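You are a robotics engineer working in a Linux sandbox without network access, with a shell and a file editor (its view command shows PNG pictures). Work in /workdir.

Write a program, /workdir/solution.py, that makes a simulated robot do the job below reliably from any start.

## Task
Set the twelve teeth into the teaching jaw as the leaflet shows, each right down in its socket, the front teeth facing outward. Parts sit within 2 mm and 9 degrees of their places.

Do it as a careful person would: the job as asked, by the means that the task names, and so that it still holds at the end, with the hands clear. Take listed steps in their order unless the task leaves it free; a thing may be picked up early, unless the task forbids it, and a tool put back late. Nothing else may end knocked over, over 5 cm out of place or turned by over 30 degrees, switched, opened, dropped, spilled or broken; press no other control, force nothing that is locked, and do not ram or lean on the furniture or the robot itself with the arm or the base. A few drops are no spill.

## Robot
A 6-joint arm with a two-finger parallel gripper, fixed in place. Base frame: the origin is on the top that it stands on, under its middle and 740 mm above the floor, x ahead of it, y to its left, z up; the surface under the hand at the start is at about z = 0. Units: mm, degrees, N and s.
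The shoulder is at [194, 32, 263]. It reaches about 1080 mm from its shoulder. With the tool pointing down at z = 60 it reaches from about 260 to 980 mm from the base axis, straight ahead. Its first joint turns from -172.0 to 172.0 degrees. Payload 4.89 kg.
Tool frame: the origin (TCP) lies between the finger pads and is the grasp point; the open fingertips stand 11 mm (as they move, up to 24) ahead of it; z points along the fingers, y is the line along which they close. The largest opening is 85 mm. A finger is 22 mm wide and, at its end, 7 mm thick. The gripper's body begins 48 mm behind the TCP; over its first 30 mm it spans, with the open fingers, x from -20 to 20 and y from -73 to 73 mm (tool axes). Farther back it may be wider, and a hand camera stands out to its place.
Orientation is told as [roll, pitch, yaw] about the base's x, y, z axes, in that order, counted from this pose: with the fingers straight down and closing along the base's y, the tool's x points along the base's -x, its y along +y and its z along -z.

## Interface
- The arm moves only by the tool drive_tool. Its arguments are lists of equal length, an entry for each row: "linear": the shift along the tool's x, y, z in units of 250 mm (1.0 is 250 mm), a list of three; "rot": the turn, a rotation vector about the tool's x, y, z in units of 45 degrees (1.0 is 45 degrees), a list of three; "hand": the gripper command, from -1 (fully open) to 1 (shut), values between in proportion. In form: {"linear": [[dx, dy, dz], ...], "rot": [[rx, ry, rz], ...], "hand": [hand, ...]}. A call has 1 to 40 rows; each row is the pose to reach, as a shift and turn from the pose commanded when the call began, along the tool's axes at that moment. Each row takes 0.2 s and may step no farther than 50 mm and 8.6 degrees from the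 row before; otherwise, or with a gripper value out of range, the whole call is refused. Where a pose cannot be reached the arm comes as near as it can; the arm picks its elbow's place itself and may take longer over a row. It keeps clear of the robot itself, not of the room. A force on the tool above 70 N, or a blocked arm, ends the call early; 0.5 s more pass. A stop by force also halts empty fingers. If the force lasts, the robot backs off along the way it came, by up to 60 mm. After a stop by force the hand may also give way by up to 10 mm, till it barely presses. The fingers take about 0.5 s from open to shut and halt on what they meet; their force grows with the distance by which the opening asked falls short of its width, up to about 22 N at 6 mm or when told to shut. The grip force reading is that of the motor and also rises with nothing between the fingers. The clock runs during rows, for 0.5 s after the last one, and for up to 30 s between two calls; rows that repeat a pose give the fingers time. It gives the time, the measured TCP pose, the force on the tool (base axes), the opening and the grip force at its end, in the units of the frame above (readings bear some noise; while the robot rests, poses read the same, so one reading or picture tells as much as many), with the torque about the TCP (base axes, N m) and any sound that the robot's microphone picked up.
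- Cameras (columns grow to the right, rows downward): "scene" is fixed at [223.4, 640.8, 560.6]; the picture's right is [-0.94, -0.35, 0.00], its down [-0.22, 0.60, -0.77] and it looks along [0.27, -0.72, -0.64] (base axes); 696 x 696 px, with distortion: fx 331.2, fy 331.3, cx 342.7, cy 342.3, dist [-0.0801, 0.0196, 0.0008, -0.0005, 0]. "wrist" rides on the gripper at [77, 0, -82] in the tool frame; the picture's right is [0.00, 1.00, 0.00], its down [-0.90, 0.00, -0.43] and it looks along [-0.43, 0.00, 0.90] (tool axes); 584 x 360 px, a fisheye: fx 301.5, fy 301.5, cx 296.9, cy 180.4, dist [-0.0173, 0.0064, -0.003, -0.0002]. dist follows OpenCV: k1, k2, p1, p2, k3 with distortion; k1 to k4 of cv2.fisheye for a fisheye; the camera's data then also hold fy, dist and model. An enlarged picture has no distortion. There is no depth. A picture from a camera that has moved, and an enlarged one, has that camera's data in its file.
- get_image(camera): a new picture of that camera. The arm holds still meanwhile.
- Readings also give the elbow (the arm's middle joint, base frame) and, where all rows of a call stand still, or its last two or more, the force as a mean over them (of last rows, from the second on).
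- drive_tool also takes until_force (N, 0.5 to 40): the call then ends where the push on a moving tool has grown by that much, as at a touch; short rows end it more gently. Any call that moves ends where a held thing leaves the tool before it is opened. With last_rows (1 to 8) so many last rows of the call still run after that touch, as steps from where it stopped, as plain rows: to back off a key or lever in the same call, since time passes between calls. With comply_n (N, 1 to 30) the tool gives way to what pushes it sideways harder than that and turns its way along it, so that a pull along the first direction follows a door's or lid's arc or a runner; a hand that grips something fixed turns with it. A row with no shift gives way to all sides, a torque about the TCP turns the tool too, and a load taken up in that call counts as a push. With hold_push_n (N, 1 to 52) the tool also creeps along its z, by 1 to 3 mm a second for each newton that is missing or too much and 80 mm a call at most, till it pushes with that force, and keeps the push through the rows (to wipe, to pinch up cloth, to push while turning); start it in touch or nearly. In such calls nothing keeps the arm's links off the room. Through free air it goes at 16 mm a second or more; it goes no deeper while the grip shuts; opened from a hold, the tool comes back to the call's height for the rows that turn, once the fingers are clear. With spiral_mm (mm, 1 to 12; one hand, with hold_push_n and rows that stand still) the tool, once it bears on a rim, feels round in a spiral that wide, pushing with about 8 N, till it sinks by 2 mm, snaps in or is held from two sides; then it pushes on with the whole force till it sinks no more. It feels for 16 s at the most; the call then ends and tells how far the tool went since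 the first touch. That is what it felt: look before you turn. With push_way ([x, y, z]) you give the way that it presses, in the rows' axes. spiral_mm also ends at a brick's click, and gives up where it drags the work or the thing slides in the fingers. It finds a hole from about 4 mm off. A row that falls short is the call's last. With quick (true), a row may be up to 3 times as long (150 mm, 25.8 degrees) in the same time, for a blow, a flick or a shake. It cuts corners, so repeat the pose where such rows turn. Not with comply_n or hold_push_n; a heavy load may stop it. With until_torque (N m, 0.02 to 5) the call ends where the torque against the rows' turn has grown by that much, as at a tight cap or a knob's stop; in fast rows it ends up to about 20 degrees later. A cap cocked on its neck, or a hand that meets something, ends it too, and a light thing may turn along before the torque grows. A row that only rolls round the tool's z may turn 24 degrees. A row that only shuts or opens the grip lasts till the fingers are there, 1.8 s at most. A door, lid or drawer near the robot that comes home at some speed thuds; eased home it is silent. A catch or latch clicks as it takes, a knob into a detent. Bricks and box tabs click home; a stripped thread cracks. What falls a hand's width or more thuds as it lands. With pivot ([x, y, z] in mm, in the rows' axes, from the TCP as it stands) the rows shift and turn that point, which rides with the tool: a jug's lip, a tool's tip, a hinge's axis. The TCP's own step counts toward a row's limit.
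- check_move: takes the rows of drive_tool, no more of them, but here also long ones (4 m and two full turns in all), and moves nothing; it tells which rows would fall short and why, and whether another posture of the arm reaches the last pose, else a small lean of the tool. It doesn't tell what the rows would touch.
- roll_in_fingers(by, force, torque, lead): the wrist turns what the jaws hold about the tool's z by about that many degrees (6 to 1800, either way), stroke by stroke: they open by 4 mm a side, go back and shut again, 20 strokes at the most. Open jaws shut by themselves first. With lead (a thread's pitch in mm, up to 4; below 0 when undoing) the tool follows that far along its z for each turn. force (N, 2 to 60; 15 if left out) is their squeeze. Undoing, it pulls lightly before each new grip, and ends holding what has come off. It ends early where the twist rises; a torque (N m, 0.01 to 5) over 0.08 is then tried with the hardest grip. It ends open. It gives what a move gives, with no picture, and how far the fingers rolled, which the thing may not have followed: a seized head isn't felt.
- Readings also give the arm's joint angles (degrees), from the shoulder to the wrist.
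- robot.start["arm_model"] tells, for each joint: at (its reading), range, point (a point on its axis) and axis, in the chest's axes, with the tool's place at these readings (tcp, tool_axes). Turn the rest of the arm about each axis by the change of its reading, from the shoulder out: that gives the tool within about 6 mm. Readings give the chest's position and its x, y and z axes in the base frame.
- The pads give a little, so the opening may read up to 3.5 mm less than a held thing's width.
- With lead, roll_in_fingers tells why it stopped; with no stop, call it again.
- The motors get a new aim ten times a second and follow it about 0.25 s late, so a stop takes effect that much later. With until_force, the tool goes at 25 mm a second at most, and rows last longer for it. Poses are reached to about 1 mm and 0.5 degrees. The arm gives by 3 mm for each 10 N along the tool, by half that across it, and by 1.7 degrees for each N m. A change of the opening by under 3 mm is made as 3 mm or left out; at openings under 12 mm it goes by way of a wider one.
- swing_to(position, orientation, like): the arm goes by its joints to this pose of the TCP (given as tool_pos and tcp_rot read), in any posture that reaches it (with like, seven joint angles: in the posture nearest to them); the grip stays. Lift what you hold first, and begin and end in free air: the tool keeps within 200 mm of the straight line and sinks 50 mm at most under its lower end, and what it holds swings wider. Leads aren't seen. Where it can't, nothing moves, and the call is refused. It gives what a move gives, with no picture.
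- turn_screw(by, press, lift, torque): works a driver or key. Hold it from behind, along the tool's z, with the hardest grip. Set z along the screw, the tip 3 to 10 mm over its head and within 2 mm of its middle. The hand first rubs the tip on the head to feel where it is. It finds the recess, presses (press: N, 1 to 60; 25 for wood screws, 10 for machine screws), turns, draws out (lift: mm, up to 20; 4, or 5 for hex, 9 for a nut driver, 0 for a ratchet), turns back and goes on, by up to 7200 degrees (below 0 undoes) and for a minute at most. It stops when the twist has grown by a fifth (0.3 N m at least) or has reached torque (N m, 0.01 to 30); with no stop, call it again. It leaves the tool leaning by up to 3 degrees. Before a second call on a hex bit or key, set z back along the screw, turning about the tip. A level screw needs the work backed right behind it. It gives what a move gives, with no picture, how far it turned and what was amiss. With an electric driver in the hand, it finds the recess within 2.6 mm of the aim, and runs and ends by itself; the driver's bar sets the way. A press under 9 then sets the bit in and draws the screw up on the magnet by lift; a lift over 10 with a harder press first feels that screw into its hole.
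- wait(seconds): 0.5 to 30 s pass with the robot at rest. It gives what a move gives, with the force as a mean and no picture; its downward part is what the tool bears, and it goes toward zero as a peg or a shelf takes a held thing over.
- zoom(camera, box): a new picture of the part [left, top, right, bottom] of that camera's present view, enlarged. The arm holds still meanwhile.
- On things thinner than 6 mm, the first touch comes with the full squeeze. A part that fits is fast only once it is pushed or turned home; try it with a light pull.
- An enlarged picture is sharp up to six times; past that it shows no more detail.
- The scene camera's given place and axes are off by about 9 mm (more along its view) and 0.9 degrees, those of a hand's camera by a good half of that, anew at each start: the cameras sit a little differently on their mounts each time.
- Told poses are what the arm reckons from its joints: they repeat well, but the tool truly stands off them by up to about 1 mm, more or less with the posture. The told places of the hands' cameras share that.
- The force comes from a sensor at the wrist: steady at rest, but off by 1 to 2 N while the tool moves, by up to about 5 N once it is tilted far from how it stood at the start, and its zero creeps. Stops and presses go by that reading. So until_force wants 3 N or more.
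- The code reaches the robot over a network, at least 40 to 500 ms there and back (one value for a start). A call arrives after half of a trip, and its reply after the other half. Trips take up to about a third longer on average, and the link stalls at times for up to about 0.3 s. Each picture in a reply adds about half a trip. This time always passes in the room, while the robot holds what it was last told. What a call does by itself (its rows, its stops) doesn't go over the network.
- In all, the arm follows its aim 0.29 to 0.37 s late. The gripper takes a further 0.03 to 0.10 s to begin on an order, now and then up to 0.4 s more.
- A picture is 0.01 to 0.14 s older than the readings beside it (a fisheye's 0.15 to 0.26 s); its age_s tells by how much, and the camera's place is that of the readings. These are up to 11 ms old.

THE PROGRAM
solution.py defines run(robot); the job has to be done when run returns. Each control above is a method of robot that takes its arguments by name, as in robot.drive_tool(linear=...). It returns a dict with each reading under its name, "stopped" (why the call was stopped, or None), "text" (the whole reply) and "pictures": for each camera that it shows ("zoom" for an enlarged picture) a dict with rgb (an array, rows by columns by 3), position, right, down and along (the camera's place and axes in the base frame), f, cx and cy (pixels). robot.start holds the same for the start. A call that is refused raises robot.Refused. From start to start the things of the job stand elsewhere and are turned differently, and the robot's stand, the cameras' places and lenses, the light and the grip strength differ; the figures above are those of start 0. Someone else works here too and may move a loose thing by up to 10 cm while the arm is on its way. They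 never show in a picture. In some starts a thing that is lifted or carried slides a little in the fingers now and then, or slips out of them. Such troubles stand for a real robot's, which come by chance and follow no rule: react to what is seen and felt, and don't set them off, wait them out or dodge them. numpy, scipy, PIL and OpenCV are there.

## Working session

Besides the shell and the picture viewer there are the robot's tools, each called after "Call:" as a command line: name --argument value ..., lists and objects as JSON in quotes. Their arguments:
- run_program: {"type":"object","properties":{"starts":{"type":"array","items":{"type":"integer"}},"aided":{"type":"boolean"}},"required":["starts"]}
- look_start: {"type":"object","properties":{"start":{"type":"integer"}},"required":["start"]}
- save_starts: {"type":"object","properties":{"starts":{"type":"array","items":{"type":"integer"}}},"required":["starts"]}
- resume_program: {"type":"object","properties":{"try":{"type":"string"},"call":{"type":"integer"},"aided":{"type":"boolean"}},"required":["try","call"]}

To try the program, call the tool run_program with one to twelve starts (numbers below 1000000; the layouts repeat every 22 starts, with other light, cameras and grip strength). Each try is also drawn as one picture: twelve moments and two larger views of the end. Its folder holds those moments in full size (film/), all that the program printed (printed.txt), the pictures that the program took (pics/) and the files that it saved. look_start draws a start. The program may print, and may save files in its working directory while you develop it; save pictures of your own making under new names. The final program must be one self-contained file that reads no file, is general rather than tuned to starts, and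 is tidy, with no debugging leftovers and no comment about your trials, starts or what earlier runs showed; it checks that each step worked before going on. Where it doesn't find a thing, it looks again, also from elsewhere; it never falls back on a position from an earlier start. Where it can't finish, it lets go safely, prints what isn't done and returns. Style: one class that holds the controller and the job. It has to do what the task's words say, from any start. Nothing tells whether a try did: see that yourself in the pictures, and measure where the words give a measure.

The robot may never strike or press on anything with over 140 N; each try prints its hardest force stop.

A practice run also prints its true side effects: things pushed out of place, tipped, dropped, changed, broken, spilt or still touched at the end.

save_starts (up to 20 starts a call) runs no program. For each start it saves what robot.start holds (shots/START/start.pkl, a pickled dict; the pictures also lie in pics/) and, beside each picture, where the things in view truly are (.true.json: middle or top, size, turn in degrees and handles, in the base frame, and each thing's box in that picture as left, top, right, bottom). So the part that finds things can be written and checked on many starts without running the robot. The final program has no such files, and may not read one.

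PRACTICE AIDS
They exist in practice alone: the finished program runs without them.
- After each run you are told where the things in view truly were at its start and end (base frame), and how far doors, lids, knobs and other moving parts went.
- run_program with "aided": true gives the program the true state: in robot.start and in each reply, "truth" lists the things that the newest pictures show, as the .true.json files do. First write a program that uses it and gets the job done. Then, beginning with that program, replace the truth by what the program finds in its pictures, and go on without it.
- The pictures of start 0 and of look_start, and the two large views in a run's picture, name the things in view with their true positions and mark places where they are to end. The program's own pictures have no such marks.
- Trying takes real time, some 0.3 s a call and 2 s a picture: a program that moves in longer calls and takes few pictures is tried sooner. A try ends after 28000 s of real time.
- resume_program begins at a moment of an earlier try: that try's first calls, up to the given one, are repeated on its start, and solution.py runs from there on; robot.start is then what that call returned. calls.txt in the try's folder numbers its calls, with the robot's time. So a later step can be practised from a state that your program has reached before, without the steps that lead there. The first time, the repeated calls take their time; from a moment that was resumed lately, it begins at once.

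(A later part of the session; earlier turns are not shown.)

```bash
cd /workdir && cat src/a_geometry.py
```

```text
"""Sets twelve model teeth into a teaching jaw, in the order of its leaflet.

The hand camera is calibrated on the jaw's sockets. Each tooth's kind and pose come from fitting
its outline in several pictures. A tooth goes straight into its socket where one grip suits both
places; otherwise it is first stood in a hole of the tooth board, or laid down in the open.

Poses are 4 x 4 matrices, lengths are in mm and angles in degrees.
"""
import itertools
import math
from functools import lru_cache, partial
from types import SimpleNamespace as Record

import cv2
import numpy as np
from scipy.optimize import least_squares
from scipy.spatial import ConvexHull
from scipy.spatial.transform import Rotation

UP = np.array([0.0, 0.0, 1.0])
LOOKING_DOWN = np.array([[0.0, 1, 0, 0], [1, 0, 0, 0], [0, 0, -1, 0], [0, 0, 0, 1]])

# A tooth's frame: the origin is at the root's tip, z runs to the crown and -y is its outer face.
# root: half widths at the outer and inner face, half depth. keyed: it fits one way round only.
# lying: its tilt when it lies on a level top.
# crown: (z, half width, y of the outer face, y of the inner face) for each level.
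TEETH = {
    'molar': Record(
        root=(11.7, 11.7, 11.2), keyed=False, lying=81,
        crown=[(20, 12.25, -11.6, 11.6), (23.4, 14.3, -14, 14), (27.4, 15.6, -15, 15),
               (32.3, 16.15, -15.2, 15.2), (36.4, 15.95, -14.7, 14.7), (38.4, 15.1, -13.8, 13.8),
               (42.7, 11.6, -10.9, 10.9)]),
    'premolar': Record(
        root=(5.93, 5.93, 8.13), keyed=False, lying=81,
        crown=[(20, 6.55, -8.7, 8.7), (23.5, 8, -10.65, 10.65), (27.6, 9.25, -11.35, 11.35),
               (33.7, 10.2, -11.6, 11.6), (37.7, 10.05, -11, 11), (39.7, 9.35, -10, 10),
               (43, 5, -8.45, 8.45), (44.3, 1.9, -8, 8)]),
    'canine': Record(
        root=(6.23, 3.97, 8.29), keyed=True, lying=82,
        crown=[(20.2, 7.05, -8.7, 8.75), (23.4, 8.35, -9.9, 10.2), (27.6, 9.15, -10.45, 10.7),
               (34.4, 9.9, -9.9, 10.15), (41.5, 9.75, -8.1, 6.35), (46.1, 7.3, -6.3, 3.35),
               (51.9, 2.65, -3.5, 0), (52.5, 1.55, -2.8, -0.65)]),
    'incisor': Record(
        root=(5.05, 2.85, 6.8), keyed=True, lying=84.5,
        crown=[(20.4, 5.45, -7.35, 7.3), (23.1, 6.35, -8.1, 8.3), (26.8, 7, -8.5, 8.6),
               (32.3, 7.75, -7.95, 8.15), (37.8, 8.2, -6.9, 4.55), (43, 8.3, -5.45, 1.15),
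               (46.8, 8.2, -4.05, -1.25)]),
}
ROOT_TAPER = [(0, 0.49), (5, 0.81), (10.2, 1), (20.1, 1)]
TOOTH_MIDDLE = (0, 0, 25)

# The jaw's frame lies in the top of the gum, with the front teeth towards -y. Its right half:
# kind, x, y, turn, width of the mouth at the outer and inner side, its length, half width of gum.
ARCH = [('molar', 67.44, 27.86, 73.9, 26.9, 26.9, 25.9, 18),
        ('premolar', 58.56, -0.09, 70.6, 15.3, 15.3, 19.9, 16),
        ('premolar', 50.06, -21.83, 66.3, 15.3, 15.3, 19.9, 15.5),
        ('canine', 39.56, -42.34, 58.5, 17.2, 11.4, 19.9, 14.5),
        ('incisor', 9.71, -68.44, 12.9, 13.8, 8.9, 16.9, 13),
        ('incisor', 26.56, -58.97, 43.1, 13.8, 8.9, 16.9, 13)]
BUILT_IN_MOLAR = (76.0, 60.3, 76.0)
JAW_BASE = [(0, -96), (60, -69), (108, 55), (95, 91)]
JAW_MIDDLE, GUM_HEIGHT, SOCKET_DEPTH = (0, -15, 6), 50, 20

# The board's frame lies in the table top, with the leaflet towards +y.
BOARD, HOLDER, HOLDER_X = (330, 110, 12), (88, 62, 28), 225
HOLE_SIZES = {'molar': (25.3, 24.3), 'premolar': (13.8, 18.3),
              'canine': (15.6, 18.3), 'incisor': (12.3, 15.3)}
HOLE_PLACES = {'molar': [(-167, -35), (283, 35)],
               'premolar': [(-225, -35), (167, -35), (167, 35), (225, 35)],
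               'canine': [(225, -35), (283, -35)],
               'incisor': [(-283, -35), (-283, 35), (-225, 35), (-167, 35)]}
WORK_AREA = ((-310, 0, 310), (-130, 130))

# The table's frame is much like the board's. Walls stand beyond its edges at +y and -x.
TABLE, WALL_Y, WALL_X = (650, 400), 413, 775

# The leaflet's frame lies in the middle of its lower front edge.
LEAFLET_WIDTH, LEAFLET_SECTION = 420, [(0, 0), (131, 270), (195, 0)]

SHOULDER = np.array([60.0, 0.0, 263.0])
UPPER_ARM, FOREARM, WRIST_SIDE, WRIST_LINK, HAND_LENGTH = 425, 392, 134, 100, 242
JOINT_RANGE = np.array([(-167, 167), (-60, 105), (12, 161), (-60, 265), (14, 166), (-172, 172)])
PLINTH = ((-125, 153), (-225, 135), (68, 101))
MAST, MAST_RADIUS = (-90, -160), 36
FULL_OPENING = 85.2
TRAVEL_HEIGHT = 90
LEAST_ROOM, TIGHT_ROOM, AMPLE_ROOM, SOCKET_PLAY = 0.1, 1.0, 3.0, 1.8
STAGE_COST = 12
TOLERANCE, WELL_SEATED, IN_SOCKET = (1.9, 8.5), (1.25, 5.5), (6, 18)
STEEPEST = 64
SLACK = 3
EDGE_BIAS, NEAREST = 0.1, 40
ROOT, CROWN, NECK, PLAIN = range(4)
SCATTER = np.random.default_rng(0).normal(size=(150, 6)) * np.linspace(10, 45, 150)[:, None]


def frame(shift=(0, 0, 0), turn=(0, 0, 0)):
    """The pose with this origin and rotation vector."""
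    pose = np.eye(4)
    pose[:3, :3] = cv2.Rodrigues(np.radians(np.array(turn, float)))[0]
    pose[:3, 3] = shift
    return pose


def flat(x, y, z=0.0, yaw=0.0):
    return frame((x, y, z), (0, 0, yaw))


def from_axes(y, z, origin):
    pose = np.eye(4)
    pose[:3] = np.column_stack([np.cross(y, z), y, z, origin])
    return pose


def shifted(pose, by):
    pose = pose.copy()
    pose[:3, 3] += by
    return pose


def inverse(pose):
    return np.linalg.inv(pose)


def place(pose, points):
    return np.asarray(points, float) @ pose[:3, :3].T + pose[:3, 3]


def turn_of(pose):
    return Rotation.from_matrix(pose[:3, :3]).as_rotvec(degrees=True)


def yaw_of(pose):
    return math.degrees(math.atan2(pose[1, 0], pose[0, 0]))


def length(vector):
    return np.linalg.norm(vector, axis=-1)


def unit(vector):
    return np.asarray(vector, float) / (length(vector)[..., None] + 1e-12)


def angle(a, b):
    return math.degrees(math.acos(np.clip(unit(a) @ unit(b), -1, 1)))


def gap(a, b, point=(0, 0, 0)):
    """How far two poses are apart at a point of their frame, and by what angle."""
    cosine = ((a[:3, :3] * b[:3, :3]).sum() - 1) / 2
    return length(place(a, point) - place(b, point)), math.degrees(math.acos(np.clip(cosine, -1, 1)))


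def within(a, b, limits):
    """Whether two poses of a tooth differ by less than a distance and an angle."""
    return all(np.less(gap(a, b, TOOTH_MIDDLE), limits))


def between(a, b, step):
    """The poses on the straight way from a to b, without a."""
    distance, turn = gap(a, b)
    count = max(1, math.ceil(max(distance / step, turn / 7.5)))
    swing = turn_of(inverse(a) @ b)
    return [shifted(a @ frame(turn=swing * part), (b[:3, 3] - a[:3, 3]) * part)
            for part in np.arange(1, count + 1) / count]


def ramp(value, low, high):
    return np.clip((value - low) / (high - low), 0, 1)


DIRECTIONS = np.unique(np.round(unit(np.array(
    [d for d in itertools.product(range(-2, 3), repeat=3) if any(d)])), 6), axis=0)


def solid(corners, pale=False):
    """A convex body: its faces tell what it hides, its many bounds how far off a point is."""
    corners = np.array(corners, float)
    faces = DIRECTIONS
    if len(corners) < 20:
        faces = np.unique(np.round(ConvexHull(corners).equations[:, :3], 6), axis=0)
    faces, bounds = (np.column_stack([normals, -(corners @ normals.T).max(0)])
                     for normals in (faces, np.unique(np.vstack([faces, DIRECTIONS]), axis=0)))
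    centre = (corners.min(0) + corners.max(0)) / 2
    return Record(corners=corners, faces=faces, bounds=bounds, centre=centre,
                  radius=length(corners - centre).max(), pale=pale)


def block(x, y, z, pale=False):
    return solid(list(itertools.product(x, y, z)), pale)


def moved(solids, pose, give=0.0):
    """The solids at a pose; `give` is how far they may be pushed aside."""
    back = inverse(pose)
    return [Record(corners=place(pose, s.corners), faces=s.faces @ back, bounds=s.bounds @ back + (0, 0, 0, give),
                   centre=place(pose, s.centre), radius=s.radius, pale=s.pale) for s in solids]


def clearance(balls, solids, enough=25.0):
    """The least distance from balls (x, y, z, radius) to the solids, up to `enough`."""
    least = enough
    low, high = balls[:, :3].min(0), balls[:, :3].max(0)
    widest = balls[:, 3].max()
    for body in solids:
        if length(body.centre - np.clip(body.centre, low, high)) > body.radius + widest + least:
            continue
        near = balls[length(balls[:, :3] - body.centre) - balls[:, 3] < body.radius + least]
        for planes in (body.faces[:8], body.bounds):
            distance = (near[:, :3] @ planes[:, :3].T + planes[:, 3]).max(1) - near[:, 3]
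            near = near[distance < least]
        least = distance.min(initial=least)
    return least


def hidden(eye, points, solids):
    """Which points have a solid between them and the eye."""
    rays = points - eye
    reach = length(rays)
    result = np.zeros(len(points), bool)
    for body in solids:
        offset = body.centre - eye
        near = offset @ offset - (rays @ offset / reach) ** 2 < body.radius ** 2
        if near.any():
            rate = rays[near] @ body.faces[:, :3].T
            rate[rate == 0] = 1e-9
            cross = -(body.faces[:, :3] @ eye + body.faces[:, 3]) / rate
            enter = np.where(rate < 0, cross, 0).max(1).clip(0)
            leave = np.where(rate > 0, cross, 1).min(1)
            result[near] |= enter < np.minimum(leave, 1 - 1.0 / reach[near])
    return result


def balls_at(points, radius=0.0):
    points = np.reshape(points, (-1, 3))
    return np.column_stack([points, np.full(len(points), radius)])


def rod(start, end, radius):
    count = math.ceil(length(np.subtract(end, start)) / (0.8 * radius)) + 1
    return balls_at(np.linspace(start, end, count), radius)


def carried(pose, balls):
    return np.column_stack([place(pose, balls[:, :3]), balls[:, 3]])


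def lowest(balls):
    return (balls[:, 2] - balls[:, 3]).min()


def rim(corners, z, spacing=2.0):
    """Points along the sides of a level polygon, each with its side's direction."""
    rows = []
    for start, end in zip(corners, np.roll(corners, -1, axis=0)):
        side = length(end - start)
        for part in np.linspace(1.5 / side, 1 - 1.5 / side, max(3, int(side / spacing))):
            rows.append([*(start + (end - start) * part), z, *unit(end - start), 0])
    return np.array(rows)


def either_way(kind, pose):
    """The poses in which a tooth of this kind fits a socket."""
    return [pose] if TEETH[kind].keyed else [pose, pose @ flat(0, 0, 0, 180)]


def along(corners, step):
    """The poses on the straight ways through these corners, without the first."""
    return [pose for a, b in zip(corners, corners[1:]) for pose in between(a, b, step)]


def rectangle(half_x, half_y, x=0.0, y=0.0):
    return np.array([(-1, -1), (1, -1), (1, 1), (-1, 1)]) * (half_x, half_y) + (x, y)


@lru_cache(None)
def tooth_shape(kind):
    """A tooth as two convex point sets, root and crown."""
    outer, inner, depth = TEETH[kind].root
    root = np.array([(side * width * scale, y * scale, z) for z, scale in ROOT_TAPER
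                     for width, y in ((outer, -depth), (inner, depth)) for side in (-1, 1)])
    around = np.linspace(0, 2 * np.pi, 32, endpoint=False)
    u, v = (np.sign(t) * abs(t) ** 0.69 for t in (np.cos(around), np.sin(around)))
    crown = np.vstack([np.column_stack([width * u, (back + front + (back - front) * v) / 2, z + 0 * u])
                       for z, width, front, back in TEETH[kind].crown])
    return Record(parts=(root, crown), points=np.vstack([root, crown]),
                  solids=[solid(root, True), solid(crown, True)],
                  balls=balls_at(np.vstack([root, crown[::2]])))


@lru_cache(None)
def jaw_shape():
    sockets, gum = [], []
    for (rank, (kind, x, y, yaw, outer, inner, size, width)), side in itertools.product(enumerate(ARCH), (1, -1)):
        top = flat(side * x, y, 0, side * yaw)
        mouth = place(top, np.array([(-outer, -size, 0), (outer, -size, 0),
                                     (inner, size, 0), (-inner, size, 0)]) / 2)[:, :2]
        sockets.append(Record(kind=kind, rank=rank, pose=shifted(top, -SOCKET_DEPTH * UP), mouth=mouth,
                              rim=rim(mouth, 0)))
        gum += moved([block((-outer / 2 - 5, outer / 2 + 5), (-width, width), (-SOCKET_DEPTH, 0))], top)
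    x, y, yaw = BUILT_IN_MOLAR
    molars = []
    for side in (1, -1):
        top = flat(side * x, y, 0, side * yaw)
        gum += moved([block((-23, 23), (-19, 19), (-SOCKET_DEPTH, 0))], top)
        molars.append(shifted(top, -SOCKET_DEPTH * UP))
    base = solid([(side * x, y, z) for x, y in JAW_BASE for side in (1, -1)
                  for z in (BOARD[2] - GUM_HEIGHT, -SOCKET_DEPTH)], True)
    crowns = [moved(tooth_shape('molar').solids[1:], pose)[0] for pose in molars]
    return Record(sockets=sockets, gum=gum, molars=molars, solids=gum + crowns + [base])


@lru_cache(None)
def board_shape():
    holes = [Record(kind=kind, pose=flat(x, y, BOARD[2]),
                    rim=rim(rectangle(*np.divide(HOLE_SIZES[kind], 2), x, y), HOLDER[2]))
             for kind, places in HOLE_PLACES.items() for x, y in places]
    holders = [block((x - HOLDER[0], x + HOLDER[0]), (-HOLDER[1], HOLDER[1]), (BOARD[2], HOLDER[2]))
               for x in (-HOLDER_X, HOLDER_X)]
    plate = block((-BOARD[0], BOARD[0]), (-BOARD[1], BOARD[1]), (0, BOARD[2]))
    table = block((-900, 900), (-600, 600), (-100, 0))
    return Record(holes=holes, rims=np.vstack([hole.rim for hole in holes]), solids=holders + [plate, table])


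def wall_shape():
    return [block((-1500, 1500), (WALL_Y, 900), (-100, 1500)), block((-1200, -WALL_X), (-1500, 900), (-100, 1500))]


def stand_shape():
    """The mast, the arm's pedestal and the plinth."""
    posts = [solid([place(flat(*centre, z, yaw), (radius, 0, 0)) for yaw in range(0, 360, 45) for z in (100, top)])
             for centre, radius, top in ((MAST, MAST_RADIUS, 1200), (SHOULDER[:2], 72, 250))]
    return posts + [block(*PLINTH)]


def leaflet_shape():
    return solid([(side * LEAFLET_WIDTH / 2, y, z) for y, z in LEAFLET_SECTION for side in (1, -1)], True)


def leaflet_rim():
    """The lower edge of the leaflet's face and the lower half of its sides."""
    corners = [(side * LEAFLET_WIDTH / 2, *np.multiply(LEAFLET_SECTION[1], part))
               for side, part in ((1, 0.5), (1, 0), (-1, 0), (-1, 0.5))]
    return np.array([[*point, *unit(np.subtract(end, start))] for start, end in zip(corners, corners[1:])
                     for point in rod(start, end, 5)[1:-1, :3]])


def fingertip(opening):
    """How far the fingertips stand ahead of the TCP."""
    return np.interp(opening, (0, 21, 34, 43, 64, 85), (24.2, 24, 23.2, 22.1, 17.6, 10.9))


@lru_cache(None)
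def hand_shape(opening):
    """The hand in the tool's frame: balls for clearance, solids for what it hides."""
    tip, half = fingertip(opening), opening / 2
    pad = itertools.product(np.linspace(-11, 11, 9), (half, half + 3.3, half + 6.6),
                            tip - np.array([0, 2.5, 5, 8, 11, 15, 20, 26, 32, 38]))
    back = itertools.product((-7.5, -2.5, 2.5, 7.5), (half + 10, half + 13.5),
                             tip - np.array([6.5, 10, 14, 19, 25, 31, 37]))
    joint, heel = (half + 7.5, tip - 45), (half + 28, tip - 53)
    knuckle = (58 + 0.11 * opening, -66 - 0.28 * opening)
    links = [rod((x, *start), (x, *end), 8) for x, (start, end) in
             [(side * 12, (joint, (13, -79))) for side in (-1, 1)] +
             [(side * 6, pair) for side in (-1, 1) for pair in ((joint, heel), (heel, knuckle))]]
    finger = np.vstack([balls_at(list(pad)), balls_at(list(back)), *links,
                        rod((0, *knuckle), (0, 30, -88), 14), rod((0, 0, -68), (0, 22, -72), 21),
                        rod((-43, 8, -102), (-43, 8, -125), 18), balls_at((84, 6, -103), 24)])
    body = [rod((0, 0, -118), (0, 0, -150), 42), rod((30, 0, -135), (70, 0, -120), 15)]
    solids = [block((-width, width), (side * near, side * far), z) for side in (-1, 1)
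              for width, near, far, z in ((11.3, half - 0.3, half + 7, (tip - 38, tip + 0.3)),
                                          (8, half + 6, half + 14, (tip - 45, tip - 6)),
                                          (20, half, half + 38, (-60, tip - 37)))]
    return Record(balls=np.vstack([finger, finger * (1, -1, 1, 1), *body]), solids=solids)


@lru_cache(None)
def hand_outline():
    """Few balls that stand for the open hand."""
    balls = hand_shape(85).balls
    return np.vstack([balls[balls[:, 3] > 10], rod((0, -45, 0), (0, 45, 0), 20)])


def joints_for(tool):
    """The six joint angles for a tool pose with the elbow up, or None if it is out of reach."""
    x, z = tool[:3, 0], tool[:3, 2]
    wx, wy, wz = tool[:3, 3] - HAND_LENGTH * z - SHOULDER
    if math.hypot(wx, wy) < WRIST_SIDE + 25:
        return None
    base = math.atan2(wy, wx) - math.asin(WRIST_SIDE / math.hypot(wx, wy))
    c, s = math.cos(base), math.sin(base)
    lean = math.atan2(-z[0] * c - z[1] * s, -z[2])
    out = wx * c + wy * s - WRIST_LINK * math.cos(lean)
    up = wz + WRIST_LINK * math.sin(lean)
    cosine = (out ** 2 + up ** 2 - UPPER_ARM ** 2 - FOREARM ** 2) / (2 * UPPER_ARM * FOREARM)
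    if abs(cosine) > 1:
        return None
    elbow = math.acos(cosine)
    shoulder = math.atan2(out, up) - math.atan2(FOREARM * math.sin(elbow), UPPER_ARM + FOREARM * cosine)
    link = np.array([c * math.cos(lean), s * math.cos(lean), -math.sin(lean)])
    return np.degrees([base, shoulder, elbow, shoulder + elbow - lean,
                       math.acos(max(-1, min(1, z[1] * c - z[0] * s))),
                       math.atan2(link @ tool[:3, 1], -link @ x)])


def joint_slack(joints):
    """How far joint angles are from the ends of their ranges."""
    if joints is None:
        return -math.inf
    return min((joints - JOINT_RANGE[:, 0]).min(), (JOINT_RANGE[:, 1] - joints).min())


def arm_at(joints):
    """The tool pose at these joint angles, and the arm's joints and axes on the way there."""
    base, shoulder, elbow, wrist, swing, roll = np.radians(joints)
    out = np.array([math.cos(base), math.sin(base), 0])
    side = np.array([-out[1], out[0], 0])
    lean = shoulder + elbow - wrist
    link = out * math.cos(lean) - UP * math.sin(lean)
    z = side * math.cos(swing) - (out * math.sin(lean) + UP * math.cos(lean)) * math.sin(swing)
    at_elbow = SHOULDER + UPPER_ARM * (out * math.sin(shoulder) + UP * math.cos(shoulder))
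    at_wrist = at_elbow + FOREARM * (out * math.sin(shoulder + elbow) + UP * math.cos(shoulder + elbow))
    at_hand = at_wrist + WRIST_SIDE * side + WRIST_LINK * link
    y = link * math.sin(roll) - np.cross(z, link) * math.cos(roll)
    return Record(tool=from_axes(y, z, at_hand + HAND_LENGTH * z), elbow=at_elbow, wrist=at_wrist,
                  hand=at_hand, side=side, link=link, z=z)


def arm_balls(joints):
    """The arm as balls: its upper arm, its forearm, and its wrist."""
    arm = arm_at(joints)
    side = arm.side
    upper_arm = [rod(SHOULDER, SHOULDER + 145 * side, 64), rod(SHOULDER + 138 * side, arm.elbow + 138 * side, 52),
                 balls_at(SHOULDER + 150 * side, 80), balls_at(arm.elbow + 170 * side, 86)]
    forearm = [rod(arm.elbow, arm.elbow + 145 * side, 62), rod(arm.elbow, arm.wrist, 46)]
    wrist = [rod(arm.wrist - 10 * side, arm.wrist + WRIST_SIDE * side, 46),
             rod(arm.hand - (WRIST_LINK + 15) * arm.link, arm.hand, 46),
             rod(arm.hand - 15 * arm.z, arm.hand + 100 * arm.z, 45)]
    return np.vstack(upper_arm), np.vstack(forearm), np.vstack(wrist)


def joint_steps(first, last):
    return list(np.linspace(first, last, int(abs(last - first).max() / 5) + 2)[1:])


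def swing(start, end, straight=False):
    """The poses on the way between two poses with the joints turning evenly, or None.

    On a straight way the tool turns likewise, but its origin keeps to the line.
    """
    first, last = joints_for(start), joints_for(end)
    if first is None or last is None:
        return None
    corners = np.array([arm_at(joints).tool for joints in joint_steps(first, last)])
    if straight:
        corners[:, :3, 3] = np.linspace(start[:3, 3], end[:3, 3], len(corners) + 1)[1:]
    return along([start, *corners], 42)


def detour(start, end, free):
    """A winding way through free poses, grown from both ends towards scattered postures, or None."""
    first, last = joints_for(start), joints_for(end)
    if first is None or last is None:
        return None
    trees = [[first]], [[last]]
    for aim in (first + last) / 2 + SCATTER:
        for tree in trees:
            path = min(tree, key=lambda path: length(path[-1] - aim))
            tree.append(path + list(itertools.takewhile(
                lambda joints: joint_slack(joints) > 0 and free(arm_at(joints).tool), joint_steps(path[-1], aim))))
        there, back = (tree[-1] for tree in trees)
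        if np.allclose(there[-1], back[-1]):
            return along([arm_at(joints).tool for joints in there + back[-2::-1]], 42)
    return None


def ball_gap(these, those):
    return (length(these[:, None, :3] - those[:, :3]) - these[:, None, 3] - those[:, 3]).min()


def pinches(kind):
    """Lines along which the fingers can close on a tooth: direction, points touched, and a cost."""
    shape = tooth_shape(kind)
    lines = [(flat(0, 0, 0, roll)[:3, 1], shape.points, {0: 0, 90: 14}.get(roll, 18)) for roll in range(0, 180, 15)]
    lines += [(unit((x, y, 6)), shape.points, 25) for x, y in ((0, 0), (1, 0), (-1, 0), (0, 1), (0, -1))]
    lines += [(axis, shape.parts[0], 15) for axis in np.eye(3)[int(TEETH[kind].keyed):2]]
    for axis, points, cost in lines:
        ends = np.array([np.average(points, 0, np.exp(side * points @ axis / 0.15)) for side in (1, -1)])
        skew = angle(ends[0] - ends[1], axis)
        if skew < 22:
            yield Record(axis=axis, ends=ends, width=np.ptp(points @ axis), cost=cost + skew * (cost > 0),
                         by_root=points is shape.parts[0])


@lru_cache(None)
def grips(kind):
    """Ways to hold a tooth: the tool's poses in the tooth's frame, widths, fingertip corners and costs."""
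    rows = []
    for pinch, slant in itertools.product(pinches(kind), range(-170, 181, 10)):
        straight = -UP if abs(pinch.axis[2]) < 0.5 else unit(np.cross(pinch.axis, (0, 1, 0)))
        inward = place(frame(turn=pinch.axis * slant), straight)
        tip = fingertip(pinch.width)
        pads = np.array(list(itertools.product((-11, 11), (-pinch.width / 2 - 6.6, pinch.width / 2 + 6.6),
                                               (tip, tip - 38))))
        for side in (1, -1):
            middle = from_axes(side * pinch.axis, inward, pinch.ends.mean(0))
            spread = abs(place(inverse(middle), pinch.ends[0]))
            root_hidden = middle[2, 0] > 0.25
            for bite, offset in itertools.product((12, 9.5, 7, 4.5, 3), (0, -2, 2, -5, 5, -7, 7)):
                pose = shifted(middle, middle[:3, :3] @ (offset, 0, bite + spread[2] - tip))
                corners, edge = place(pose, pads), 11 - abs(offset) - spread[0]
                if edge > 3 and not (pinch.by_root and corners[:, 2].max() > SOCKET_DEPTH - 0.4):
                    rows.append((pose, pinch.width, corners[::2], pinch.cost + 0.1 * min(abs(slant), 90) +
                                 10 * root_hidden + 50 / bite + 50 / edge))
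    return Record(**dict(zip(('poses', 'widths', 'tips', 'costs'), map(np.array, zip(*rows)))))


@lru_cache(None)
def leans():
    """Orientations of the tool, from straight down to leaning well over."""
    return [flat(0, 0, 0, azimuth) @ frame(turn=(0, tilt, 0)) @ LOOKING_DOWN @ flat(0, 0, 0, roll)
            for tilt in (0, 15, 30) for azimuth in range(0, 360, 30) for roll in range(0, 360 if tilt else 1, 90)]


def tilt_of(tools):
    """How far tools lean from pointing straight down."""
    return np.degrees(np.arccos(np.clip(-tools[..., 2, 2], -1, 1)))


def resemble(tools, other):
    """Which of the tool poses are much like the other."""
    return (length(tools[:, :3, 3] - other[:3, 3]) < 8) & (abs(tools - other)[:, :3, :3].max((1, 2)) < 0.25)


def resting_poses(kind):
    """A tooth standing, lying on its sides and lying on its faces, each with the least cost of going on."""
    lying = frame(turn=(0, TEETH[kind].lying, 0))
    turns = [(np.eye(4), 10)] + [(lying @ flat(0, 0, 0, roll), 45 + roll % 180 / 5) for roll in (0, 90, 180, 270)]
    points = tooth_shape(kind).points
    return [(shifted(turn, -np.append(place(turn, TOOTH_MIDDLE)[:2], place(turn, points)[:, 2].min())), cost)
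            for turn, cost in turns]


def seat_at(pose, depth, cost=0, short=0, socket=None):
    """A place to set a tooth, so deep in a hole. It is let go `short` of the floor, and slides the rest."""
    return Record(pose=shifted(pose, short * UP), depth=max(0, depth - short), cost=cost, short=short, socket=socket)
```

```bash
cd /workdir && cat src/b_vision.py
```

```text
def read_pose(reply):
    pose = frame(reply['tool_pos'])
    pose[:3, :3] = Rotation.from_euler('xyz', reply['tcp_rot'], degrees=True).as_matrix() * (-1, 1, -1)
    return pose


def camera_pose(picture):
    pose = frame(picture['position'])
    axes = np.column_stack([picture['right'], picture['down'], picture['along']])
    pose[:3, :3] = Rotation.from_matrix(axes).as_matrix()
    return pose


def project(view, points, camera=None):
    """The pixels at which a view shows points, and the pixels per mm there."""
    camera = view.camera if camera is None else camera
    local = (points - camera[:3, 3]) @ camera[:3, :3]
    scale = view.f / np.maximum(local[..., 2], 1)
    return local[..., :2] * scale[..., None] + view.centre, scale


def sight(view, pixel):
    return unit(view.camera[:3, :3] @ np.append((pixel - view.centre) / view.f, 1))


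def on_level(view, pixel, z):
    ray = sight(view, pixel)
    return view.camera[:3, 3] + ray * (z - view.camera[2, 3]) / min(ray[2], -0.05)


def sample(image, pixels):
    pixels = np.asarray(pixels, np.float32)
    return cv2.remap(image, pixels[..., 0], pixels[..., 1], cv2.INTER_LINEAR)


def in_picture(view, pixels, border=4):
    return ((pixels > border) & (pixels < np.array(view.colour.shape[1::-1]) - border)).all(-1)


def covered(view, solids, grow=0):
    """The mask of the pixels that show these solids."""
    mask = np.zeros(view.colour.shape[:2], np.uint8)
    for body in solids:
        ahead = (body.corners - view.camera[:3, 3]) @ view.camera[:3, 2] - NEAREST
        shown = ahead > 0
        if shown.any():
            part = (ahead[shown, None] / (ahead[shown, None] - ahead[~shown]))[..., None]
            cuts = body.corners[shown, None] * (1 - part) + body.corners[~shown] * part
            pixels = project(view, np.vstack([body.corners[shown], *cuts]))[0]
            cv2.fillConvexPoly(mask, cv2.convexHull(np.int32(np.round(pixels))), 1)
    return cv2.dilate(mask, np.ones((2 * int(grow) + 1,) * 2, np.uint8)) > 0


def tooth_outline(kind, view, pose, spacing):
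    """Points on a tooth's outline (its own frame), their normals in the picture, and their roles."""
    hulls = []
    for part in tooth_shape(kind).parts:
        pixels, scale = project(view, place(pose, part))
        order = cv2.convexHull(np.float32(pixels), returnPoints=False)[:, 0]
        order = np.append(order, order[0])
        sides = np.diff(pixels[order], axis=0)
        hulls.append((part[order], pixels[order], unit(sides)[:, ::-1] * (1, -1), length(sides)))
    from_above = place(inverse(pose), view.camera[:3, 3])[2] > 2 * SOCKET_DEPTH
    points, normals, roles = [], [], []
    for index, (corners, pixels, outward, sides) in enumerate(hulls):
        ends = np.append(0, np.cumsum(sides))
        marks = np.arange(0, ends[-1], spacing * scale[0])
        side = np.searchsorted(ends, marks, 'right') - 1
        part = ((marks - ends[side]) / sides[side])[:, None]
        at = pixels[side] * (1 - part) + pixels[side + 1] * part
        _, other, other_outward, _ = hulls[1 - index]
        free = (at @ other_outward.T - (other[:-1] * other_outward).sum(1)).max(1) > 0.3 * scale[0]
        shown = free | (index == CROWN and from_above)
        points.append((corners[side] * (1 - part) + corners[side + 1] * part)[shown])
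        normals.append(outward[side][shown])
        roles.append(np.where(free, index, NECK)[shown])
    return np.vstack(points), np.vstack(normals), np.concatenate(roles)


def rim_outline(rims, view, pose):
    """The same for points on straight edges."""
    start, end = (project(view, place(pose, rims[:, :3] + step * rims[:, 3:]))[0] for step in (0, 1))
    return rims[:, :3], unit(end - start)[:, ::-1] * (1, -1), np.full(len(rims), PLAIN)


def find_edges(view, layer, pixels, normals, roles, scale, span):
    """How far along each normal the best edge lies (mm), and how well its colours suit its role (0 if none).

    In the colour layer any edge counts; in a likelihood map only a fall along the normal.
    """
    pitch = span / 12
    steps = np.arange(-13, 14) * pitch

    def profile(image, shift=0.0):
        return sample(image, pixels[:, None] + (normals * scale[:, None])[:, None] * (steps + shift)[:, None])

    values = profile(getattr(view, layer))
    change = values[:, :-2] - values[:, 2:]
    if layer == 'colour':
        strength, least = length(change), 0.012 * np.clip(2 * pitch * scale, 0.5, 3)
    else:
        strength, least = change, 0.12
    inside, outside = (profile(view.root, shift)[:, 1:-1] for shift in (-1.1, 0.9))
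    suits = np.choose(roles[:, None], [inside, (1 - inside) * (1 - outside), 1 - inside, 1]).clip(0.1, 1)
    best = (strength * suits * np.exp(-0.7 * (steps[1:-1] / span) ** 2)).argmax(1)
    rows = np.arange(len(best))
    for _ in range(3):
        best = best.clip(1, 23)
        before, peak, after = around = [strength[rows, best + k] for k in (-1, 0, 1)]
        climb = np.argmax(around, axis=0) - 1
        best = best + climb
    fine = np.clip((after - before) / (2 * np.maximum(2 * peak - before - after, 1e-9)), -0.5, 0.5)
    return (best - 12 + fine) * pitch, suits[rows, best] * ((climb == 0) & (peak > least))


def align(outline, pose, views, solids, spans, leeway, pivot=(0, 0, 0), layer='colour', prior=None,
          play=0.01):
    """Moves a model till its outline lies on the edges of the views.

    leeway is how far it may be off the prior pose (3 shifts and 3 turns, in its own frame); play is
    how far each view may be off the others. The score is the share of the outline that fits.
    """
    prior = pose if prior is None else prior
    centre = frame(pivot)
    stiffness = 1 / np.array([*leeway, *[play] * 2 * len(views), EDGE_BIAS]) ** 2
    drift = np.zeros((len(views), 2))
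    fit = Record(pose=pose, score=0.0, scores=np.zeros(len(views)), count=0)
    for span in spans:
        slopes, offsets, owners, trust = [], [], [], []
        seen = np.zeros(len(views))
        for index, view in enumerate(views):
            points, normals, roles = outline(view, fit.pose)
            world = place(fit.pose, points)
            pixels, scale = project(view, world)
            pixels = pixels + drift[index] * scale[:, None]
            keep = in_picture(view, pixels) & ~hidden(view.camera[:3, 3], world, solids + view.hand)
            seen[index] = keep.sum()
            if not keep.any():
                continue
            points, normals, pixels, scale = points[keep], normals[keep], pixels[keep], scale[keep]
            offset, suits = find_edges(view, layer, pixels, normals, roles[keep], scale, span)
            found = suits > 0
            depth = -((pixels - view.centre) / view.f * normals).sum(1)
            push = np.column_stack([normals, depth]) @ view.camera[:3, :3].T @ fit.pose[:3, :3]
            slope = np.zeros((len(points), len(stiffness)))
            slope[:, :3], slope[:, 3:6] = push, np.radians(np.cross(points - pivot, push))
            slope[:, 6 + 2 * index:8 + 2 * index], slope[:, -1] = normals, 1
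            slopes.append(slope[found])
            offsets.append(offset[found])
            owners.append(np.full(found.sum(), index))
            trust.append(suits[found])
        fit.count = seen.sum()
        if sum(map(len, offsets)) < 8:
            fit.score, fit.scores = 0.0, 0 * seen
            break
        slopes, offsets, trust = np.vstack(slopes), np.concatenate(offsets), np.concatenate(trust)
        away = inverse(prior @ centre) @ fit.pose @ centre
        away = np.concatenate([away[:3, 3], turn_of(away), drift.ravel(), [0]])
        step = np.zeros(len(stiffness))
        for width in (span / 2, span / 3, span / 4, span / 6):
            weight = (0.3 + 0.7 * trust) / (1 + ((offsets - slopes @ step) / width) ** 2) / (0.25 * span + 0.1) ** 2
            step = np.linalg.solve(slopes.T * weight @ slopes + np.diag(stiffness),
                                   slopes.T @ (weight * offsets) - stiffness * away)
        fit.pose = fit.pose @ centre @ frame(step[:3], step[3:6]) @ inverse(centre)
        drift += step[6:-1].reshape(-1, 2)
        good = trust * np.exp(-0.5 * ((offsets - slopes @ step) / (span / 4)) ** 2)
        fit.scores = np.bincount(np.concatenate(owners), good, len(views)) / np.maximum(seen, 1)
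        fit.score = good.sum() / fit.count
    return fit


def match_plan(views, layer, around, reach, pitch, patches, yaws):
    """Finds a flat pattern on the plane of the pose `around`, within `reach` of its origin.

    layer makes a map of a view; patches are (polygon, weight), drawn in their order.
    Gives the pose and a score up to 1.
    """
    half = math.ceil(max(length(polygon).max() for polygon, _ in patches) / pitch)
    x, y = np.meshgrid(*(np.arange(-count, count + 1) * pitch
                         for count in half + np.broadcast_to(reach, 2) // pitch))
    plan = seen = 0
    for view in views:
        pixels = project(view, place(around, np.dstack([x, y, 0 * x])))[0]
        clear = np.float32(~covered(view, view.hand, 3))
        plan, seen = plan + sample(np.float32(layer(view)) * clear, pixels), seen + sample(clear, pixels)
    plan = plan / np.maximum(seen, 1)
    best = (around, -1.0)
    for yaw in yaws:
        pattern = np.zeros((2 * half + 1,) * 2, np.float32)
        for polygon, weight in patches:
            corners = polygon @ flat(0, 0, 0, yaw)[:2, :2].T / pitch + half
            cv2.fillPoly(pattern, [np.int32(np.round(corners * 16))], weight, shift=4)
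        scores = cv2.matchTemplate(plan, pattern, cv2.TM_CCORR) / pattern.clip(0).sum()
        _, score, _, (column, row) = cv2.minMaxLoc(scores)
        if score > best[1]:
            best = (around @ flat(x[0, column + half], y[row + half, 0], 0, yaw), score)
    return best


def bluish(view):
    colour = cv2.GaussianBlur(view.colour, (0, 0), 1) + 0.02
    cast = np.median((colour / colour.mean(2, keepdims=True)).reshape(-1, 3), axis=0)
    red, green, blue = np.moveaxis(colour / cast, 2, 0)
    hue = ramp(np.log((green + blue) / (2 * red)), 0.22, 0.36)
    return hue * ramp(green / np.median(green[hue >= min(0.9, hue.max())]), 0.55, 0.8)


def pink(view):
    excess = view.colour[..., 0] - 1.2 * view.colour[..., 1]
    return ramp(excess / max(np.percentile(excess, 99.7), 0.03), 0.1, 0.75)


def pale(view):
    return ramp(view.colour[..., 0] / np.percentile(view.colour[..., 0], 97), 0.5, 0.7)


def match_board(views, around, reach, pitch, yaws):
    patches = [(rectangle(BOARD[0] + 35, BOARD[1] + 35), -1), (rectangle(*BOARD[:2]), 1),
               (rectangle(70, 60), 0)]
    patches += [(rectangle(*HOLDER[:2], x), -0.4) for x in (-HOLDER_X, HOLDER_X)]
    pose, score = match_plan(views, bluish, shifted(around, BOARD[2] * UP), reach, pitch, patches, yaws)
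    return shifted(pose, -BOARD[2] * UP), score


def match_jaw(views, around, reach, pitch, yaws):
    shape = jaw_shape()
    patches = [(np.array(JAW_BASE + [(-x, y) for x, y in JAW_BASE[::-1]]) * 1.1, -0.4)]
    patches += [(cv2.convexHull(np.float32(body.corners[:, :2]))[:, 0], 1) for body in shape.gum]
    patches += [(socket.mouth, -0.5) for socket in shape.sockets]
    patches += [(rectangle(14, 14, *pose[:2, 3]), -0.5) for pose in shape.molars]
    return match_plan(views, pink, around, reach, pitch, patches, yaws)


def match_leaflet(views, around, reach, yaws):
    half = LEAFLET_WIDTH / 2
    patches = [(rectangle(half + 30, 18, 0, -4), -1), (rectangle(half, 7, 0, 7), 1)]
    return match_plan(views, pale, around, reach, 2, patches, yaws)


def rows_for(start, poses):
    """The rows that lead from the start pose through these poses."""
    steps = [inverse(start) @ pose for pose in poses]
    return dict(linear=[(step[:3, 3] / 250).tolist() for step in steps],
                rot=[(turn_of(step) / 45).tolist() for step in steps])


def add_layers(view, white):
    """Adds maps of how likely each pixel is to show a tooth, and to show a root."""
    red, green, blue = np.moveaxis(cv2.GaussianBlur(view.colour, (0, 0), 1) / white + 0.01, 2, 0)
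    not_gum = 1 - ramp(np.log(red / green), 0.25, 0.4)
    yellow = np.log(green / blue)
    view.root = np.float32(ramp(yellow + 0.08 * red, 0.14, 0.23) * ramp(red, 0.12, 0.2) * not_gum)
    view.tooth = np.float32(np.maximum(ramp(red * (1 + 5 * yellow), 0.24, 0.5) * not_gum, view.root))


def thickness(view, layer, known, point):
    """For each pixel, how deep (mm) it lies in a patch of the layer that is no known solid."""
    scale = project(view, point)[1]
    mask = (getattr(view, layer) > 0.5) & ~covered(view, known + view.hand, 2 * scale)
    mask = cv2.morphologyEx(np.uint8(mask), cv2.MORPH_CLOSE, np.ones((3, 3), np.uint8))
    return cv2.distanceTransform(np.pad(mask, 1), cv2.DIST_L2, 5)[1:-1, 1:-1] / np.float32(scale)


def thickest(views, layer, known, around, reach, levels):
    """The point near `around` that lies deepest in the layer's patches in all views, and how deep."""
    ticks = np.arange(-reach, reach + 1, 2.0)
    grid = np.stack(np.meshgrid(around[0] + ticks, around[1] + ticks, levels), -1).reshape(len(ticks), -1, 3)
    depth = np.mean([np.sqrt(sample(thickness(view, layer, known, around), project(view, grid)[0]))
                     for view in views], axis=0) ** 2
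    best = np.unravel_index((depth * (1 - 0.008 * length(grid - around))).argmax(), depth.shape)
    return grid[best], depth[best]


def fit_tooth(kind, pose, views, solids, spans, leeway=(8, 8, 8, 25, 25, 40), play=0.15, **options):
    """Aligns a tooth with the views."""
    spacing = 1.2 if min(spans) < 1.5 else 3.0
    fit = align(lambda view, at: tooth_outline(kind, view, at, spacing), pose, views, solids, spans,
                leeway, TOOTH_MIDDLE, play=play, **options)
    fit.kind = kind
    return fit


def alike(a, b):
    """Whether two fits mean the same tooth the same way round."""
    return a.kind == b.kind and min(gap(a.pose, pose)[1] for pose in either_way(b.kind, b.pose)) < 30


def identify(views, solids, guesses, layer='tooth'):
    """The best fit of any kind of tooth from guesses of (crown's middle, axis), with its lead."""
    fits = []
    for (crown, axis), kind in itertools.product(guesses, TEETH):
        start = from_axes(unit(np.cross(axis, (0.6, 0.48, 0.64))), axis, crown - 32 * axis)
        fits += [fit_tooth(kind, start @ flat(0, 0, 0, roll), views, solids, (7, 4, 2.5), layer=layer)
                 for roll in range(0, 360 if TEETH[kind].keyed else 180, 45)]
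    rivals = []
    for fit in sorted(fits, key=lambda fit: -fit.score):
        if len(rivals) < 8 and sum(alike(fit, other) for other in rivals) < 2:
            rivals.append(fit)
    fits = [fit_tooth(fit.kind, fit.pose, views, solids, (3, 2, 1.4, 1)) for fit in rivals]
    best = max(fits, key=lambda fit: fit.score)
    fits += [fit_tooth(best.kind, best.pose @ flat(0, 0, 0, roll), views, solids, (3, 2, 1.4, 1))
             for roll in (0, 90, 180, 270)]
    best = max(fits, key=lambda fit: fit.score)
    best.lead = best.score - max((fit.score for fit in fits if not alike(fit, best)), default=0)
    return best


def solve_mount(views, poses, error, jaw):
    """The camera's mounting error and the jaw's pose that agree best with the jaw's pose in each view."""
    points = np.array([socket.rim[0, :3] for socket in jaw_shape().sockets])
    targets = [project(view, place(pose, points)) for view, pose in zip(views, poses)]

    def unpack(x):
        return error @ frame(x[:3], x[3:6]), jaw @ flat(*x[6:])

    def misses(x):
        mount, pose = unpack(x)
        return np.concatenate([(project(view, place(pose, points), view.told @ mount)[0] - pixels).ravel()
                               / scale.mean() for view, (pixels, scale) in zip(views, targets)])

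    result = least_squares(misses, np.zeros(10), loss='soft_l1', f_scale=0.3)
    return (*unpack(result.x), math.sqrt(np.mean(result.fun ** 2)))
```

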